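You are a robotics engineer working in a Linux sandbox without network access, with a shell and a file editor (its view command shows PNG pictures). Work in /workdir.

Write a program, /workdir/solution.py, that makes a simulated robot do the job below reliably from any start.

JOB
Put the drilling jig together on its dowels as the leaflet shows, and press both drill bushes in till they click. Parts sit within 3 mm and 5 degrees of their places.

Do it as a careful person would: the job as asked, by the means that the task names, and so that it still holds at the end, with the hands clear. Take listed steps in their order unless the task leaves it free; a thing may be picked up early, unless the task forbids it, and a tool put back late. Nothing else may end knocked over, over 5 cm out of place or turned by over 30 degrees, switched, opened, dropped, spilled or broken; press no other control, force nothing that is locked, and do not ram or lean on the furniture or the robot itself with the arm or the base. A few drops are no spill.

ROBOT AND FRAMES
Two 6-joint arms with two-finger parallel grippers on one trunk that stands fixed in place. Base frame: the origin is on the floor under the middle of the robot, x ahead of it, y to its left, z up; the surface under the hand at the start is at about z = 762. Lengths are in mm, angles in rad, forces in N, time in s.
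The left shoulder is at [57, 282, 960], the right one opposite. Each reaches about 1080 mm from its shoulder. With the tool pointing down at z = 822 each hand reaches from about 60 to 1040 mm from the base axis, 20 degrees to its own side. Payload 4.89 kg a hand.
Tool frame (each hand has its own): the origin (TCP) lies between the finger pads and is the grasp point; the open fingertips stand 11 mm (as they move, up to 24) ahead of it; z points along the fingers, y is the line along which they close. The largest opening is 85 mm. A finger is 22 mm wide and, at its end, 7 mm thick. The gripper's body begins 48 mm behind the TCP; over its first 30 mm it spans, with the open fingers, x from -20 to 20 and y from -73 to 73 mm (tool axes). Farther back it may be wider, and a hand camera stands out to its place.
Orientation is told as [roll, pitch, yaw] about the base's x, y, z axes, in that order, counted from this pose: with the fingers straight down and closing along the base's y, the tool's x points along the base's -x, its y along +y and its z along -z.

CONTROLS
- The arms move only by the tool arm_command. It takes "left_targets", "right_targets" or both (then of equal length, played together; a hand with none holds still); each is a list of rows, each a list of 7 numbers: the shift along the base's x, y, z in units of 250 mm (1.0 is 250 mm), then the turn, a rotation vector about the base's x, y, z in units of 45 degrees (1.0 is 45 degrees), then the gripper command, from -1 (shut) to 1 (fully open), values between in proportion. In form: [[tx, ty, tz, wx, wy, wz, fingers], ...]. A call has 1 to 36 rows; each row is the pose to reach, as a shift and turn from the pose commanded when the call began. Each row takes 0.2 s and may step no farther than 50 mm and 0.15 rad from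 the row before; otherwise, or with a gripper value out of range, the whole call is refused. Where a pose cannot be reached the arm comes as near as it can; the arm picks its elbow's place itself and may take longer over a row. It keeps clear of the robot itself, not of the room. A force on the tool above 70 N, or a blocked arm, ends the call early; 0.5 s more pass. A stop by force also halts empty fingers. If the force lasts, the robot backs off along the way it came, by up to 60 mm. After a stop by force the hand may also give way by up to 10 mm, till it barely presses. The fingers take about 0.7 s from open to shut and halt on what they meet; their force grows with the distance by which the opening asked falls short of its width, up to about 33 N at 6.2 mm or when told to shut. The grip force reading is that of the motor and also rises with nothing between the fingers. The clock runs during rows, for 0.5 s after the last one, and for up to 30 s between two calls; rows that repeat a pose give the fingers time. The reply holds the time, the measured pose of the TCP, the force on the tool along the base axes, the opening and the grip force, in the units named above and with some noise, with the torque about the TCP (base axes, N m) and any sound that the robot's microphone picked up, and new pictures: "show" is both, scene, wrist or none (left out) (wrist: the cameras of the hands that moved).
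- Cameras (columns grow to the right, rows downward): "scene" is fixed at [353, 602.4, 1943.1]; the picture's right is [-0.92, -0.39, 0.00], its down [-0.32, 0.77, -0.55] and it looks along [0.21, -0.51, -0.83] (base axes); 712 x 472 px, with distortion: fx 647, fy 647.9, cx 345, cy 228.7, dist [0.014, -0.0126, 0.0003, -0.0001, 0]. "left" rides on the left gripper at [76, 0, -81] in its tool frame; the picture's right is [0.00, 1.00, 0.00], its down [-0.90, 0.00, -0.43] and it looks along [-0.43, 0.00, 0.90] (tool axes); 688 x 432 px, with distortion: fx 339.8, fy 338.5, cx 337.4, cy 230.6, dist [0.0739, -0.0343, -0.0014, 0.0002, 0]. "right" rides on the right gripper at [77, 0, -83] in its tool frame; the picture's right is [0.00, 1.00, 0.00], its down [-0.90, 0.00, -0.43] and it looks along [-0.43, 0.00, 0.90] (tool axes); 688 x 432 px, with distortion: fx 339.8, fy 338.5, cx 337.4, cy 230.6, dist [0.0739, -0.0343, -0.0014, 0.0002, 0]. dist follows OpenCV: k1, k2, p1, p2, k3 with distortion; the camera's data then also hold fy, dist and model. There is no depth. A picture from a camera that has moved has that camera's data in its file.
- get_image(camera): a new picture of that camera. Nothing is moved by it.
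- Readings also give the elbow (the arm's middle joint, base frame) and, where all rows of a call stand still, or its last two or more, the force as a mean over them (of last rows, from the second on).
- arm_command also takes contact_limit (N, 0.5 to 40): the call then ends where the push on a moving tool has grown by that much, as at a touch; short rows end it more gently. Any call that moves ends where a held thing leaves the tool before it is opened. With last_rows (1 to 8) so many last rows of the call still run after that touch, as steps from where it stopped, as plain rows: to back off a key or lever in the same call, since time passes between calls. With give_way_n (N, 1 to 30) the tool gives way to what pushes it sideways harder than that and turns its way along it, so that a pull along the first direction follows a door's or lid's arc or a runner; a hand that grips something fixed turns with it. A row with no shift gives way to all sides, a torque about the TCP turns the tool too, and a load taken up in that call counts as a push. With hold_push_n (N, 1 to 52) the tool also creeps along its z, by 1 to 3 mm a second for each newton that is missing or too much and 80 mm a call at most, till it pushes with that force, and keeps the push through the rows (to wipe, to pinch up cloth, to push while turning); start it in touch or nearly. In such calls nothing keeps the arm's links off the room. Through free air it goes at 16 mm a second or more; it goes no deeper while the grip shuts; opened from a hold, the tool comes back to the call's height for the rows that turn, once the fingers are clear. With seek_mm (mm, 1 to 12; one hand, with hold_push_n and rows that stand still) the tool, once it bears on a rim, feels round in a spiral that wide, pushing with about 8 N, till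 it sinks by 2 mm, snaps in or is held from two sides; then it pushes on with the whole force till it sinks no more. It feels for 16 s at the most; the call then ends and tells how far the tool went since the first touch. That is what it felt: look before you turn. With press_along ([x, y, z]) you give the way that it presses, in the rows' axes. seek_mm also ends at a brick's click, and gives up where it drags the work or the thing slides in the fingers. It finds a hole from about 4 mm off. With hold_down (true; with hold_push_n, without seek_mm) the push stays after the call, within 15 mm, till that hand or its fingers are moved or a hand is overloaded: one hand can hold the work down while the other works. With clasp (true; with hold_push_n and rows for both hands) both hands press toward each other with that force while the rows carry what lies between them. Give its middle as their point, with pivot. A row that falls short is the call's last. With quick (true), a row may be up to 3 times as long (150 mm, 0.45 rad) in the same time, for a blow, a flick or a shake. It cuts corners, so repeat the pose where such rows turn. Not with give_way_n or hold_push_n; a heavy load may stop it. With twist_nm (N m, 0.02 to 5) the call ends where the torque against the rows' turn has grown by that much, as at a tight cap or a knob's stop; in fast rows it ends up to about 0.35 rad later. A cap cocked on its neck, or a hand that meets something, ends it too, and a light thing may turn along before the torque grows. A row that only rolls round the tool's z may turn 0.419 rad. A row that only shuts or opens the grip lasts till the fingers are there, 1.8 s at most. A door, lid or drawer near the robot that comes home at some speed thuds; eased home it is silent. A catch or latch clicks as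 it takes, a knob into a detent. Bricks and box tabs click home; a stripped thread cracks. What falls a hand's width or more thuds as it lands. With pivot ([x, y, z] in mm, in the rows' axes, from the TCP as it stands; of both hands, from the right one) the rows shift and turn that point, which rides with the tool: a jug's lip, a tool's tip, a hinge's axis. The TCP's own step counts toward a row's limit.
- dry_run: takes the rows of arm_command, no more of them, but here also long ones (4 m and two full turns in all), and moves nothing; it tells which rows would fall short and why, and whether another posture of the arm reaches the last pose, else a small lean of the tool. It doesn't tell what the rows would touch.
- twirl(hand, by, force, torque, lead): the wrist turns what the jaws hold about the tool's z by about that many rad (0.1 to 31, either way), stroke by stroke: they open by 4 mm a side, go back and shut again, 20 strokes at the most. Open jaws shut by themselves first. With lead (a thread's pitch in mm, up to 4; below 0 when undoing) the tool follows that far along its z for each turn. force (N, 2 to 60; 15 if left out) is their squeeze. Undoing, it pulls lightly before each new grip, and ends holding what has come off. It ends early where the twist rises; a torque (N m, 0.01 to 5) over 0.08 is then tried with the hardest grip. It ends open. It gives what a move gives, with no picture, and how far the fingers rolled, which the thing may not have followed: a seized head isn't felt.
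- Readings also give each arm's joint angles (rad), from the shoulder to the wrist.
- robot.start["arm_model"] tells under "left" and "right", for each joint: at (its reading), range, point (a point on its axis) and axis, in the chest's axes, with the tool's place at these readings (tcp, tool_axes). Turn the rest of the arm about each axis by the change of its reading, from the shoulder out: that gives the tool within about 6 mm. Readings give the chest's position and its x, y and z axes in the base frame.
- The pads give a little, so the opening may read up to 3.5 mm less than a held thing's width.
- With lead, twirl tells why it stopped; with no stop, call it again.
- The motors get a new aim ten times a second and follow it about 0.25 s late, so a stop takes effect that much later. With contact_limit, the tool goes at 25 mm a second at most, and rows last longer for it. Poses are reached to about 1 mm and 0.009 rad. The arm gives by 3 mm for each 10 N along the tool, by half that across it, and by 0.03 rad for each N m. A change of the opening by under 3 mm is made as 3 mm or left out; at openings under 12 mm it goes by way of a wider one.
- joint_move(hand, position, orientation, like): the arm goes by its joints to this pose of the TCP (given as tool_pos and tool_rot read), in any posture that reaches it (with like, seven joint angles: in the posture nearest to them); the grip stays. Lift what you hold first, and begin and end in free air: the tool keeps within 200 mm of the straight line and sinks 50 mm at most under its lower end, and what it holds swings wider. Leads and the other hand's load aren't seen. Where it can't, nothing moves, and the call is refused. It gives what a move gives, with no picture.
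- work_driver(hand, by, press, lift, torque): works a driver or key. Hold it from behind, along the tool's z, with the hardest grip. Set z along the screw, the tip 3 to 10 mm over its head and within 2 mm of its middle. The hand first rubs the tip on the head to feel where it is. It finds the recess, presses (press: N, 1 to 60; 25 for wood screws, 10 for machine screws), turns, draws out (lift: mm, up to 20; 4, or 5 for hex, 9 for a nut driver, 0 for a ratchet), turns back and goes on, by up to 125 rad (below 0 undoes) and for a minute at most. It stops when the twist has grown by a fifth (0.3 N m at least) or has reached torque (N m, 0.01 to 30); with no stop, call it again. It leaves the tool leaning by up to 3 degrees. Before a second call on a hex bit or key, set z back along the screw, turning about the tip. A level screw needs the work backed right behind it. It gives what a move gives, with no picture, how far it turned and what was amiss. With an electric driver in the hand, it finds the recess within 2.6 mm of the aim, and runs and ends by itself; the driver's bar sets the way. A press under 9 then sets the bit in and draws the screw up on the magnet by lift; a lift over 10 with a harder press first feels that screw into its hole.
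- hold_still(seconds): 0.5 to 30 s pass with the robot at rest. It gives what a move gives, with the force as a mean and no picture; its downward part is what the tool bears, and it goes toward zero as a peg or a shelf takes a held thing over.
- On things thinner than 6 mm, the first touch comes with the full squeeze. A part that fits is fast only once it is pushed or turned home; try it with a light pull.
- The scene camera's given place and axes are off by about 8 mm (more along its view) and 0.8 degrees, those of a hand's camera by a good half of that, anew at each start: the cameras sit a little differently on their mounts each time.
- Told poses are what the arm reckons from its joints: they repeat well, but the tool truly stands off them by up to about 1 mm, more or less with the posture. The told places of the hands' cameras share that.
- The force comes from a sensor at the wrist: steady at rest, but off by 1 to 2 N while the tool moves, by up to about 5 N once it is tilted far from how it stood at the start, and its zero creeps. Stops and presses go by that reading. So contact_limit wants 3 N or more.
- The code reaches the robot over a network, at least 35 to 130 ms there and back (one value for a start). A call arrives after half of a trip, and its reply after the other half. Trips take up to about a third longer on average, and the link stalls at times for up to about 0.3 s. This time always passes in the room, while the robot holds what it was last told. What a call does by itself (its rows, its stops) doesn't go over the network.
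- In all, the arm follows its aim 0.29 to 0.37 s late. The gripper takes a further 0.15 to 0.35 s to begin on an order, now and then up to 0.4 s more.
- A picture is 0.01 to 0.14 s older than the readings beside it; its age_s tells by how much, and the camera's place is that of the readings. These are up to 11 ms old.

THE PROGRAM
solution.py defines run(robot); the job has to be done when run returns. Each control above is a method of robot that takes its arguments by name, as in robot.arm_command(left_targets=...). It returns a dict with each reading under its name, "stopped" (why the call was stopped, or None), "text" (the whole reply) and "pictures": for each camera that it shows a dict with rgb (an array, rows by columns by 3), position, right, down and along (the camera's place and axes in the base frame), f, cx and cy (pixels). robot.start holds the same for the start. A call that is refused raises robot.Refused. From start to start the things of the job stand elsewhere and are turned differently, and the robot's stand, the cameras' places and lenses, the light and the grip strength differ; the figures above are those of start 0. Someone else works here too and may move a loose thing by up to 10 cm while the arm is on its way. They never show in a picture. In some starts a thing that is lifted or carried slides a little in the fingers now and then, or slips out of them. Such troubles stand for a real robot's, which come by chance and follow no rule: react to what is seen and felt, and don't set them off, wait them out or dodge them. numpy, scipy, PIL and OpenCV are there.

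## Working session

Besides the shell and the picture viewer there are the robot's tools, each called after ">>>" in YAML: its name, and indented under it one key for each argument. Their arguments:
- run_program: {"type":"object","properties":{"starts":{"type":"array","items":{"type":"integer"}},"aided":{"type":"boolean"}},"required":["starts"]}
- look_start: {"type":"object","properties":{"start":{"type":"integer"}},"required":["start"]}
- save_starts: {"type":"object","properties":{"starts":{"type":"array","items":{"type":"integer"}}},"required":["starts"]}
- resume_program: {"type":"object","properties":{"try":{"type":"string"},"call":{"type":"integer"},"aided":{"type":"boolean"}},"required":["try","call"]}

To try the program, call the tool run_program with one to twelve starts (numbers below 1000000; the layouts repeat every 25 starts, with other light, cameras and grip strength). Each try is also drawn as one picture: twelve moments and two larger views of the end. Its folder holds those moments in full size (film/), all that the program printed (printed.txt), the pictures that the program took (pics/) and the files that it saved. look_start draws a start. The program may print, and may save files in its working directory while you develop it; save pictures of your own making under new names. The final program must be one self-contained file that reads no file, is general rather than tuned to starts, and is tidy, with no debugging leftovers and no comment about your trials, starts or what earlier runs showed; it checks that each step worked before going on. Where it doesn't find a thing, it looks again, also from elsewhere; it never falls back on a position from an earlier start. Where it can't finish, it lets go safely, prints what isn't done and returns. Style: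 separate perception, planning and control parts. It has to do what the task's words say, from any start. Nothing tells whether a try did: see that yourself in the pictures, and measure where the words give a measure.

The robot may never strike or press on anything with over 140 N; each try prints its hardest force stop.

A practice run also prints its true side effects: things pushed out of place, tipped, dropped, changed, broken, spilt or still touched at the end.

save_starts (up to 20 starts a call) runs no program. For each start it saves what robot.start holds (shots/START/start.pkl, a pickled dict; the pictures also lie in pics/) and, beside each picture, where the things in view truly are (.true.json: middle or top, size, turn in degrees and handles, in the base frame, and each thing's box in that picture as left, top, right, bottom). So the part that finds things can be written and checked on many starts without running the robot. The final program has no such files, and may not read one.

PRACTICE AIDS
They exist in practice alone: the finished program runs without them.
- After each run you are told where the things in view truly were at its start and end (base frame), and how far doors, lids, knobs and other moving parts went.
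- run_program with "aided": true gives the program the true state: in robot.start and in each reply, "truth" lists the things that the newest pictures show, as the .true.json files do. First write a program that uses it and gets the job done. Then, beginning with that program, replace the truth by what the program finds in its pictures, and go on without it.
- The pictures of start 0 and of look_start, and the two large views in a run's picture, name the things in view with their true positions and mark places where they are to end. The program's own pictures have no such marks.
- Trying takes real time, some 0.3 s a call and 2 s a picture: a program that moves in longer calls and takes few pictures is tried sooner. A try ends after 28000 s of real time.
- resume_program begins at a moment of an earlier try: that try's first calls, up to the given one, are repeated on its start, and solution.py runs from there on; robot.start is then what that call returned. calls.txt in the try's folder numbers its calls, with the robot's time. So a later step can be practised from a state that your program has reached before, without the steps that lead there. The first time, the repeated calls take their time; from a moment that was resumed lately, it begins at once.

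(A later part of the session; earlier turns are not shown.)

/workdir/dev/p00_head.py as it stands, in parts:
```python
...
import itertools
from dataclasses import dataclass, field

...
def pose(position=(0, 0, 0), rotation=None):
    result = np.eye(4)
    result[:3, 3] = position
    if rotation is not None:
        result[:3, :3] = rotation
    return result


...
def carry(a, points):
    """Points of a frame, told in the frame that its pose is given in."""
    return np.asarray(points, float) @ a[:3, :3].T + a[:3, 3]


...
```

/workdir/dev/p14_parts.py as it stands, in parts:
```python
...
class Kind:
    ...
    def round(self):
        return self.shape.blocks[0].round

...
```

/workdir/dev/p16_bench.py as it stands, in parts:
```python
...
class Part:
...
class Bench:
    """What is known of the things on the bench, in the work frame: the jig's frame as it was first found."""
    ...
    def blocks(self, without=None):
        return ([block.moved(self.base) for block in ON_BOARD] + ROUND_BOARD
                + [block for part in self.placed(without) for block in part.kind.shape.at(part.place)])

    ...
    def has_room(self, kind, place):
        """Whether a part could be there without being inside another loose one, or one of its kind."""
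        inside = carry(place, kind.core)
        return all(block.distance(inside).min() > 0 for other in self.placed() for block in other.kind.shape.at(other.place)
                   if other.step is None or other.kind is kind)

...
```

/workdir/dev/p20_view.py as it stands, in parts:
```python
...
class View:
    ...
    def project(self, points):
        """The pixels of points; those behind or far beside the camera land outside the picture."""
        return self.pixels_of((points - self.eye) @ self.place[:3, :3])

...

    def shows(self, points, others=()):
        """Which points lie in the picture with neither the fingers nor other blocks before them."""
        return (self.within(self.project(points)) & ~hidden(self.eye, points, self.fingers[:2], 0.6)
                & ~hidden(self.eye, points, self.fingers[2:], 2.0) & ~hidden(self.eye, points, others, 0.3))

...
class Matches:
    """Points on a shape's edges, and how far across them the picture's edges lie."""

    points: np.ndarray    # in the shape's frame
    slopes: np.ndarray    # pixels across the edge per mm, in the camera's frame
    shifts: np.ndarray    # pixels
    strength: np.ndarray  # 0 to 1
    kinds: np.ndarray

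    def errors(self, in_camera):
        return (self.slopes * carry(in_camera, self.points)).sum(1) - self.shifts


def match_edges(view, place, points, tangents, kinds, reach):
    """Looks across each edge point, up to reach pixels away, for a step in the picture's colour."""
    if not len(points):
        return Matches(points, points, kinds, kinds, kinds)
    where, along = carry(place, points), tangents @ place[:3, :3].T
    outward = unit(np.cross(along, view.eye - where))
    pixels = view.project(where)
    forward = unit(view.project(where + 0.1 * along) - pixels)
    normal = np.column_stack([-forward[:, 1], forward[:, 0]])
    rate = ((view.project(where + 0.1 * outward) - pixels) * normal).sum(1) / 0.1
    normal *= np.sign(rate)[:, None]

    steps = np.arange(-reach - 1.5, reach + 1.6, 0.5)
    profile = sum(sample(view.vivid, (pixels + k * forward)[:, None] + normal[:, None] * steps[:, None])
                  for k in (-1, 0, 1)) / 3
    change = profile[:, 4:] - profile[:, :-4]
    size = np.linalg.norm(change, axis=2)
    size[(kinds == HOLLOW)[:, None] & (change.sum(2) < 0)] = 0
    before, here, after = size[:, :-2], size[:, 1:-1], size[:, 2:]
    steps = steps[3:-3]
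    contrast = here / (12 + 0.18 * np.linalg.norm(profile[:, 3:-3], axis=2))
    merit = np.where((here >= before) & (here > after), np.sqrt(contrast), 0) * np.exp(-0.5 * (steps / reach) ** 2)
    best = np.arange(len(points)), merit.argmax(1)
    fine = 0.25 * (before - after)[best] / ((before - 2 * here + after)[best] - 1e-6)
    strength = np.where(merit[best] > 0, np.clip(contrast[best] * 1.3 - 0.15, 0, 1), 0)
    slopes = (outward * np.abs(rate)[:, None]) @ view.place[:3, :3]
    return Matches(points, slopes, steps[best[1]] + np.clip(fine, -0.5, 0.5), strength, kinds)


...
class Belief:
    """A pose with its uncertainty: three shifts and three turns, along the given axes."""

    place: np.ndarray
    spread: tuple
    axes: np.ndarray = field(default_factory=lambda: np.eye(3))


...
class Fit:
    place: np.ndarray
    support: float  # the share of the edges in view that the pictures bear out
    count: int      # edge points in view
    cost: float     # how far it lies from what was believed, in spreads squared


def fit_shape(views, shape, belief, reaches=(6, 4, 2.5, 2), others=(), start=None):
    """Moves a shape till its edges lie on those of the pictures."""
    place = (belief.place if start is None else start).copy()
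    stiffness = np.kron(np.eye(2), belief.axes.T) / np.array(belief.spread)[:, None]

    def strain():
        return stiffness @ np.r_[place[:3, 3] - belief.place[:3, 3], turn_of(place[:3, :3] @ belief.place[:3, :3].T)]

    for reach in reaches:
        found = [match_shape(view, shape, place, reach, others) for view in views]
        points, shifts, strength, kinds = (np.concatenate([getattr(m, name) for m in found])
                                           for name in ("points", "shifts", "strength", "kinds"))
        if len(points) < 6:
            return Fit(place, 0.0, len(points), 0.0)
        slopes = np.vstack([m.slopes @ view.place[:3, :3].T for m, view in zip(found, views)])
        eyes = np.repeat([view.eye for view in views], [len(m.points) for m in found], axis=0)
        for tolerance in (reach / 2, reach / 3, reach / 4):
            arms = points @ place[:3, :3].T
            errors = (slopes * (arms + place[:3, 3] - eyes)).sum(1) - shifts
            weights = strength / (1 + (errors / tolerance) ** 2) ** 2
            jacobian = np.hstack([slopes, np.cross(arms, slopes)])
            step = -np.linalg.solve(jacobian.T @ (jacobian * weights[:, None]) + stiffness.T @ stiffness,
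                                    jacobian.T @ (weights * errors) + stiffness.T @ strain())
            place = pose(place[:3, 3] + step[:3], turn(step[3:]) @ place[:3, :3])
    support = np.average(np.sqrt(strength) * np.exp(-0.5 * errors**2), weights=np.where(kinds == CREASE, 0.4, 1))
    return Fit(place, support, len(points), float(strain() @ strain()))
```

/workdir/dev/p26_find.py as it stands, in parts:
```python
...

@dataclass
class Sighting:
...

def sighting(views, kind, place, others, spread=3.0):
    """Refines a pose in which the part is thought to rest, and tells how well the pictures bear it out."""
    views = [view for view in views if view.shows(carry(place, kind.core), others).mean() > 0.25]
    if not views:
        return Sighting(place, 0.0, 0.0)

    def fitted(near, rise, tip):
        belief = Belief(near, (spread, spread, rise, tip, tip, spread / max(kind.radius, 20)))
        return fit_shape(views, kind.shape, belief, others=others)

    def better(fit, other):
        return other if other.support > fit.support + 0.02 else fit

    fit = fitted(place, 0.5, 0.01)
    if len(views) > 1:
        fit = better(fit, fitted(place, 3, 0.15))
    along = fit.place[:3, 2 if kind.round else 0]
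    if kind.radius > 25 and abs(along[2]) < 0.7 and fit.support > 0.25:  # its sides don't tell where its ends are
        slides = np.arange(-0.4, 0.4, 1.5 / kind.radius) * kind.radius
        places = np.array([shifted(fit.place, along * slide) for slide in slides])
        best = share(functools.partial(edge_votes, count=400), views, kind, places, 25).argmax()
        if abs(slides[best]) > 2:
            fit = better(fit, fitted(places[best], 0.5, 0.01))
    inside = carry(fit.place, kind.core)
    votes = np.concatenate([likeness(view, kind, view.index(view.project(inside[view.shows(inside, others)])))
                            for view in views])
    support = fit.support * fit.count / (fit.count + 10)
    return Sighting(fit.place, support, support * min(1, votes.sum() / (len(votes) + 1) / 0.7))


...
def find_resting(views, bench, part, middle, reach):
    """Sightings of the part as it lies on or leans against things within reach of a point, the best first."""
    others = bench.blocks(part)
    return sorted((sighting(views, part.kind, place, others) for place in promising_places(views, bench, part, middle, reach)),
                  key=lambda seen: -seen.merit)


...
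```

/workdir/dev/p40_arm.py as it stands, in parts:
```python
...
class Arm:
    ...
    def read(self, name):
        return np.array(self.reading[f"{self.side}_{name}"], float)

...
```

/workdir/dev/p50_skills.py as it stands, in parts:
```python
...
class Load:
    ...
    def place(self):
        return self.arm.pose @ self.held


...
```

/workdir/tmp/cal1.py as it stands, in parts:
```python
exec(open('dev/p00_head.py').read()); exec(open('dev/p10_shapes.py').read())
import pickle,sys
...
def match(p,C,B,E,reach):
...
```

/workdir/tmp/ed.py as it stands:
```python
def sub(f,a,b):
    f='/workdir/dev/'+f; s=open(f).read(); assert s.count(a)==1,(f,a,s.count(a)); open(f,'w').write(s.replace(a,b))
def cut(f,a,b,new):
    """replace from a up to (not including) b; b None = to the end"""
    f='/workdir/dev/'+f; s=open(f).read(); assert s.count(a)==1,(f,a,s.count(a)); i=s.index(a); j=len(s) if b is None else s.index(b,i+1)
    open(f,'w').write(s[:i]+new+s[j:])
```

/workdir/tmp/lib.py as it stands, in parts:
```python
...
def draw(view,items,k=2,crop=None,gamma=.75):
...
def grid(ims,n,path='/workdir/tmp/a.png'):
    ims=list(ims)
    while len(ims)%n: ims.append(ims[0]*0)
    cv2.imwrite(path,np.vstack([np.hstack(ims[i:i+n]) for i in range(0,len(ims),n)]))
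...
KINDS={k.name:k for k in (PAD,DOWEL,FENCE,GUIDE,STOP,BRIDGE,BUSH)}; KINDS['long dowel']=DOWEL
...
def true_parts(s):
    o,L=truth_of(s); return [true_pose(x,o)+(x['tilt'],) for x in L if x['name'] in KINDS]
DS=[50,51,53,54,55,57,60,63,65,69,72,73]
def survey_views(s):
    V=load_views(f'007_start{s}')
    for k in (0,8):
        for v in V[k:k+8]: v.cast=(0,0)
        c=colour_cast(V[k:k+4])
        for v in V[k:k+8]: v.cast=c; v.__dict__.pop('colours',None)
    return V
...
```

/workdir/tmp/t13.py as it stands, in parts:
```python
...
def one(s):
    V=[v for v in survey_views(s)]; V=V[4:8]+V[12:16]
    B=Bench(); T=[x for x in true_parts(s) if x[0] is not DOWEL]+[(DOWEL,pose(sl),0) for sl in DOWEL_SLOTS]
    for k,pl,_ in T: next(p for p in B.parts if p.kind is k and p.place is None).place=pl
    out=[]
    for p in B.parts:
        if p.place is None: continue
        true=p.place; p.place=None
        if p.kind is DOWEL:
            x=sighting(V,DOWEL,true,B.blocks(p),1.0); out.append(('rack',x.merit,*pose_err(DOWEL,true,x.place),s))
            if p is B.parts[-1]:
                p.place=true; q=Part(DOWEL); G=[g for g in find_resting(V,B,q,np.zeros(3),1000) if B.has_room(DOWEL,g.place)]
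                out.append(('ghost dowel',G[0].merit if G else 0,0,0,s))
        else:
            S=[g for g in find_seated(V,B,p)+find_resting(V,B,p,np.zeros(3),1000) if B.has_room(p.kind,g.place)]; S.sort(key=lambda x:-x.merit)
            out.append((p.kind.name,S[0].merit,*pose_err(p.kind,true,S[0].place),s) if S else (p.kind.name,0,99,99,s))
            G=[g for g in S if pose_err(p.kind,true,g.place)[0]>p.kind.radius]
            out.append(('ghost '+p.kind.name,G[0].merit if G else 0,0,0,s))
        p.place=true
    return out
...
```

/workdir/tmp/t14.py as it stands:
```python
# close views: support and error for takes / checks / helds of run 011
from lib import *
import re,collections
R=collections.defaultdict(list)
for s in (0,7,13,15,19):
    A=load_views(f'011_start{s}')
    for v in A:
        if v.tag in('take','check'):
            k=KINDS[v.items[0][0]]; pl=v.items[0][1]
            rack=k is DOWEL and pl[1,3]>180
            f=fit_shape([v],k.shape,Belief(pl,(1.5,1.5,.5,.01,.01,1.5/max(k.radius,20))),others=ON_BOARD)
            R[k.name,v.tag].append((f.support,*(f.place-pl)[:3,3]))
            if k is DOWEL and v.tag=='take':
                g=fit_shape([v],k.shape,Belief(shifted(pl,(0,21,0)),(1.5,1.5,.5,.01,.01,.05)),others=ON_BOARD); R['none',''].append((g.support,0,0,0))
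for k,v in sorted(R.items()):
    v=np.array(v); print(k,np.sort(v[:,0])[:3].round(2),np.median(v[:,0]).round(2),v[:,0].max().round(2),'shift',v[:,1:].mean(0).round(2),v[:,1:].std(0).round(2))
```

```bash
cd /workdir && cat > tmp/t15.py <<'EOF'
from lib import *
import multiprocessing as mp
def one(s):
    V=survey_views(s); V=V[4:8]+V[12:16]
    B=Bench(); T=[x for x in true_parts(s) if x[0] is not DOWEL]+[(DOWEL,pose(sl),0) for sl in DOWEL_SLOTS]
    for k,pl,_ in T: next(p for p in B.parts if p.kind is k and p.place is None).place=pl
    q=Part(DOWEL); G=[g for g in find_resting(V,B,q,np.zeros(3),1000) if B.has_room(DOWEL,g.place)][:2]; ims=[]
    for g in G:
        n=[v for v in V if v.shows(carry(g.place,DOWEL.core),B.blocks()).mean()>.25]
        v=min(n,key=lambda v:np.linalg.norm(v.project(g.place[:3,3])-v.centre))
        im=draw(v,[(DOWEL.shape,g.place)],2,(g.place[:3,3],55)); cv2.putText(im,f'{s} {g.merit:.2f} v{len(n)} {g.place[:3,3].round().astype(int)}',(2,14),0,.42,(255,255,255)); ims.append(im)
    return ims
with mp.Pool(2) as P: grid(sum(P.map(one,DS),[]),6)
EOF
cd tmp && time OMP_NUM_THREADS=1 python t15.py
```

```text
real	0m17.361s
user	0m31.476s
sys	0m2.251s
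```

View /workdir/tmp/a.png

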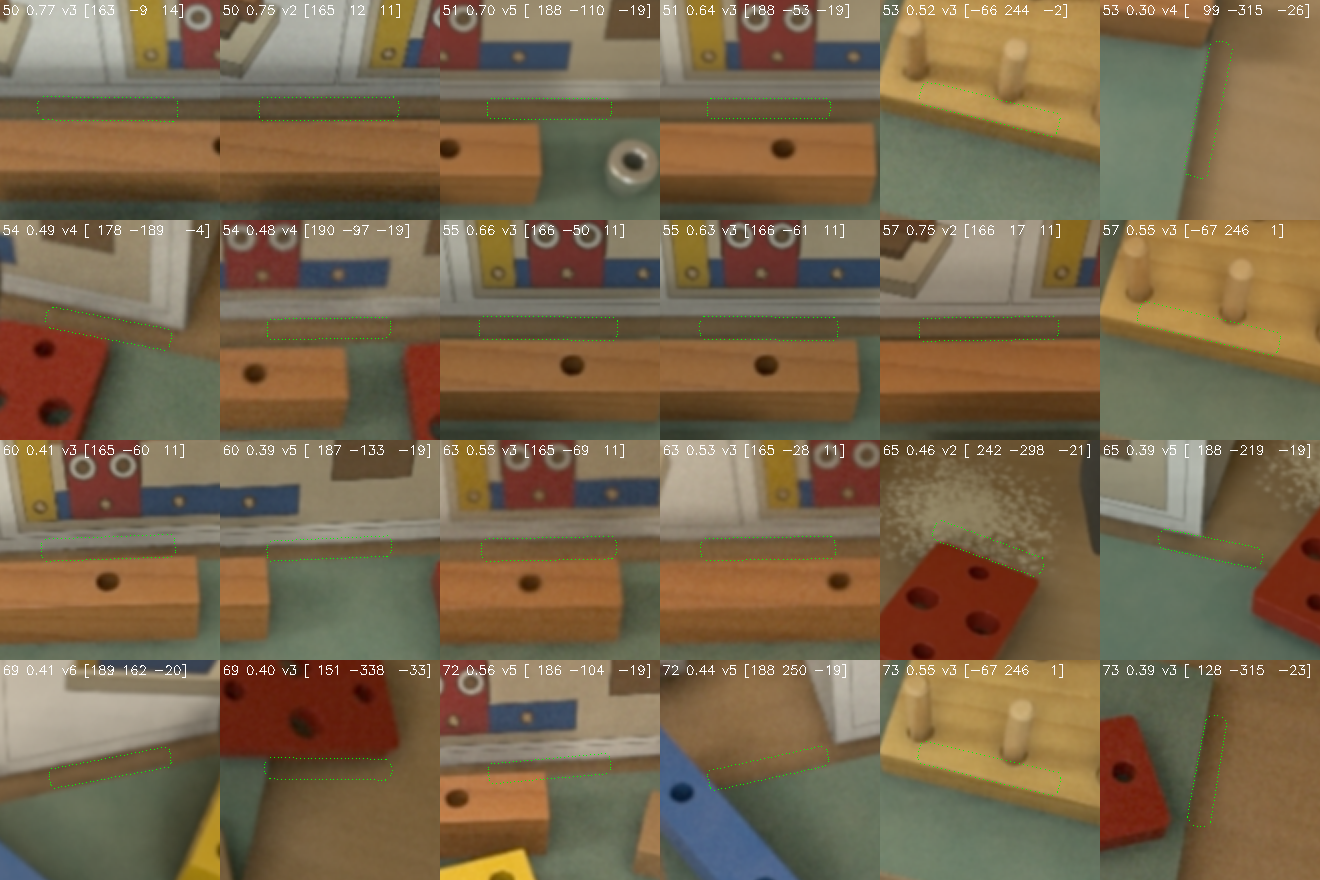

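```bash
cd /workdir && python - <<'EOF'
exec(open('/workdir/tmp/ed.py').read())
sub('p20_view.py','''    points: np.ndarray    # in the shape's frame
''','''    points: np.ndarray    # in the shape's frame
    tangents: np.ndarray
''')
sub('p20_view.py','return Matches(points, points, kinds, kinds, kinds)','return Matches(points, tangents, points, kinds, kinds, kinds)')
sub('p20_view.py','return Matches(points, slopes, steps','return Matches(points, tangents, slopes, steps')
sub('p20_view.py','''        points, shifts, strength, kinds = (np.concatenate([getattr(m, name) for m in found])
                                           for name in ("points", "shifts", "strength", "kinds"))
        if len(points) < 6:
            return Fit(place, 0.0, len(points), 0.0)''','''        points, tangents, shifts, strength, kinds = (np.concatenate([getattr(m, name) for m in found])
                                                     for name in ("points", "tangents", "shifts", "strength", "kinds"))
        if len(points) < 6:
            return Fit(place, 0.0, len(points))''')
cut('p20_view.py','    support = np.average(np.sqrt','\n\n\n@@' if 0 else 'float(strain() @ strain()))','''    # The shape's sides and each of its two ends have to be borne out, each for itself.
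    long = shape.blocks[0].half.argmax()
    groups = np.where(np.abs(tangents[:, long]) > 0.8, 0, 1 + (points[:, long] > 0))
    weights = np.where(kinds == CREASE, 0.4, 1)
    borne = np.bincount(groups, weights * np.sqrt(strength) * np.exp(-0.5 * errors**2), 3)
    return Fit(place, np.cbrt(np.prod((borne + 1.2) / (np.bincount(groups, weights, 3) + 3))), len(points))
''')
sub('p20_view.py','float(strain() @ strain()))\n','')
sub('p20_view.py','''    support: float  # the share of the edges in view that the pictures bear out
    count: int      # edge points in view
    cost: float     # how far it lies from what was believed, in spreads squared
''','''    support: float  # 0 to 1: how well the pictures bear out its edges
    count: int      # edge points in view
''')
sub('p20_view.py','others=(), start=None):','others=()):')
sub('p20_view.py','(belief.place if start is None else start).copy()','belief.place.copy()')
sub('p20_view.py','''three shifts and three turns, along the given axes."""

    place: np.ndarray
    spread: tuple
    axes: np.ndarray = field(default_factory=lambda: np.eye(3))''','''three shifts and three turns."""

    place: np.ndarray
    spread: tuple''')
sub('p20_view.py','np.kron(np.eye(2), belief.axes.T) / np.array(belief.spread)[:, None]','np.diag(1 / np.array(belief.spread))')
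sub('p00_head.py','dataclass, field','dataclass')
sub('p26_find.py','''    support = fit.support * fit.count / (fit.count + 10)
    return Sighting(fit.place, support, support * min''','''    return Sighting(fit.place, fit.support, fit.support * min''')
sub('p26_find.py','others, spread=3.0):','others, spread=3.0, level=False):')
sub('p26_find.py','''    if len(views) > 1:
        fit = better(fit, fitted(place, 3''','''    if len(views) > 1 and not level:
        fit = better(fit, fitted(place, 3''')
EOF
tail -22 dev/p20_view.py; cd tmp; sed -i 's/B.blocks(p),1.0)/B.blocks(p),1.0,True)/' t13.py; time OMP_NUM_THREADS=1 python t13.py; python t14.py
```

```text
        points, tangents, shifts, strength, kinds = (np.concatenate([getattr(m, name) for m in found])
                                                     for name in ("points", "tangents", "shifts", "strength", "kinds"))
        if len(points) < 6:
            return Fit(place, 0.0, len(points))
        slopes = np.vstack([m.slopes @ view.place[:3, :3].T for m, view in zip(found, views)])
        eyes = np.repeat([view.eye for view in views], [len(m.points) for m in found], axis=0)
        for tolerance in (reach / 2, reach / 3, reach / 4):
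            arms = points @ place[:3, :3].T
            errors = (slopes * (arms + place[:3, 3] - eyes)).sum(1) - shifts
            weights = strength / (1 + (errors / tolerance) ** 2) ** 2
            jacobian = np.hstack([slopes, np.cross(arms, slopes)])
            step = -np.linalg.solve(jacobian.T @ (jacobian * weights[:, None]) + stiffness.T @ stiffness,
                                    jacobian.T @ (weights * errors) + stiffness.T @ strain())
            place = pose(place[:3, 3] + step[:3], turn(step[3:]) @ place[:3, :3])
    # The shape's sides and each of its two ends have to be borne out, each for itself.
    long = shape.blocks[0].half.argmax()
    groups = np.where(np.abs(tangents[:, long]) > 0.8, 0, 1 + (points[:, long] > 0))
    weights = np.where(kinds == CREASE, 0.4, 1)
    borne = np.bincount(groups, weights * np.sqrt(strength) * np.exp(-0.5 * errors**2), 3)
    return Fit(place, np.cbrt(np.prod((borne + 1.2) / (np.bincount(groups, weights, 3) + 3))), len(points))


backing pad merit [0.48 0.52 0.62 0.65] 0.8 err 0.6 []
bush bridge merit [0.81 0.85 0.86 0.86] 0.9 err 0.4 []
drill bush merit [0.58 0.61 0.65 0.65] 0.74 err 0.6 [(50, 1.0, 94.2), (51, 0.5, 4.1), (55, 1.1, 92.3), (57, 0.6, 76.1)]
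end stop merit [0.59 0.71 0.8  0.86] 0.9 err 0.4 []
ghost backing pad [0.4  0.39 0.38 0.35 0.35]
ghost bush bridge [0.24 0.21 0.2  0.18 0.17]
ghost dowel [0.4  0.4  0.39 0.38 0.38]
ghost drill bush [0.53 0.47 0.35 0.32 0.29]
ghost end stop [0.32 0.18 0.12 0.09 0.  ]
ghost long fence [0.26 0.12 0.1  0.08 0.08]
ghost short guide [0.23 0.18 0.18 0.16 0.15]
long fence merit [0.74 0.88 0.89 0.91] 0.92 err 0.4 []
rack merit [0.4  0.45 0.45 0.45] 0.55 err 0.3 []
short guide merit [0.79 0.84 0.9  0.91] 0.92 err 0.4 []
('backing pad', 'check') [0.86 0.86 0.87] 0.87 0.88 shift [ 0.01  0.03 -0.13] [0.07 0.03 0.1 ]
('backing pad', 'take') [0.73 0.74 0.76] 0.83 0.88 shift [ 0.11  0.03 -0.2 ] [0.1  0.15 0.11]
('bush bridge', 'check') [0.73 0.77] 0.75 0.77 shift [-0.03 -0.01 -0.06] [0.03 0.   0.01]
('bush bridge', 'take') [0.85 0.91] 0.88 0.91 shift [ 0.09 -0.01 -0.09] [0.09 0.03 0.1 ]
('dowel', 'check') [0.61 0.62 0.62] 0.65 0.67 shift [ 0.43 -0.02  0.01] [0.27 0.18 0.04]
('dowel', 'take') [0.31 0.45 0.46] 0.55 0.75 shift [ 0.28 -0.03  0.03] [0.22 0.42 0.05]
('drill bush', 'check') [0.7  0.71 0.77] 0.74 0.8 shift [ 0.02  0.06 -0.  ] [0.05 0.03 0.07]
('drill bush', 'take') [0.74 0.79 0.81] 0.8 0.81 shift [-0.01 -0.01  0.04] [0.   0.01 0.02]
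('end stop', 'check') [0.65 0.7 ] 0.67 0.7 shift [ 0.14 -0.02 -0.25] [0.04 0.01 0.04]
('end stop', 'take') [0.89 0.91] 0.9 0.91 shift [ 0.04  0.03 -0.11] [0.05 0.02 0.11]
('long fence', 'check') [0.33 0.36] 0.35 0.36 shift [ 0.02 -0.16 -0.15] [0.01 0.14 0.01]
('long fence', 'take') [0.36 0.52 0.52] 0.84 0.9 shift [ 0.02 -0.05  0.03] [0.05 0.13 0.17]
('none', '') [0.12 0.14 0.14] 0.24 0.31 shift [0. 0. 0.] [0. 0. 0.]
('short guide', 'check') [0.65 0.73] 0.69 0.73 shift [-0.   -0.17 -0.32] [0.   0.11 0.06]
('short guide', 'take') [0.84 0.91] 0.87 0.91 shift [ 0.03  0.02 -0.04] [0.07 0.05 0.12]
real	1m50.083s
user	3m26.800s
sys	0m4.393s
```

```bash
cd /workdir && cat > tmp/moved.py <<'EOF'
from lib import *
import re
for d in sorted(glob.glob('/workdir/runs/0*_start*')):
    if len(sys.argv)>1 and d.split('/')[-1][:3] not in sys.argv[1:]: continue
    try: L=open(d+'/log.txt').read().split('STEP')[0].splitlines()
    except: continue
    s=int(d.split('start')[-1]); T=true_parts(s); n=0
    for l in L:
        m=re.match(r'  spot (.*?) ([\d.]+) \[(.*?)\]',l)
        if m:
            n+=1; k=KINDS[m[1]]; p=np.array(m[3].split(),float)
            c=[np.linalg.norm(pl[:3,3]-p) for kk,pl,_ in T if kk is k]
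            if k is DOWEL: c=np.linalg.norm(DOWEL_SLOTS-p,axis=1)
            if len(c) and min(c)>4: print(d[-12:],l,round(min(c)))
    if n and n!=14: print(d[-12:],'count',n)
EOF
cd tmp; python moved.py; cd ..; grep -l "slipped" runs/*/log.txt; ls -d runs/008* runs/009* runs/010* | tr '\n' ' '
```

```text
runs/011_start0/log.txt
runs/011_start13/log.txt
runs/008_start0 runs/008_start21 runs/008_start24 runs/008_start9 runs/009_start0 runs/010_start0 
```

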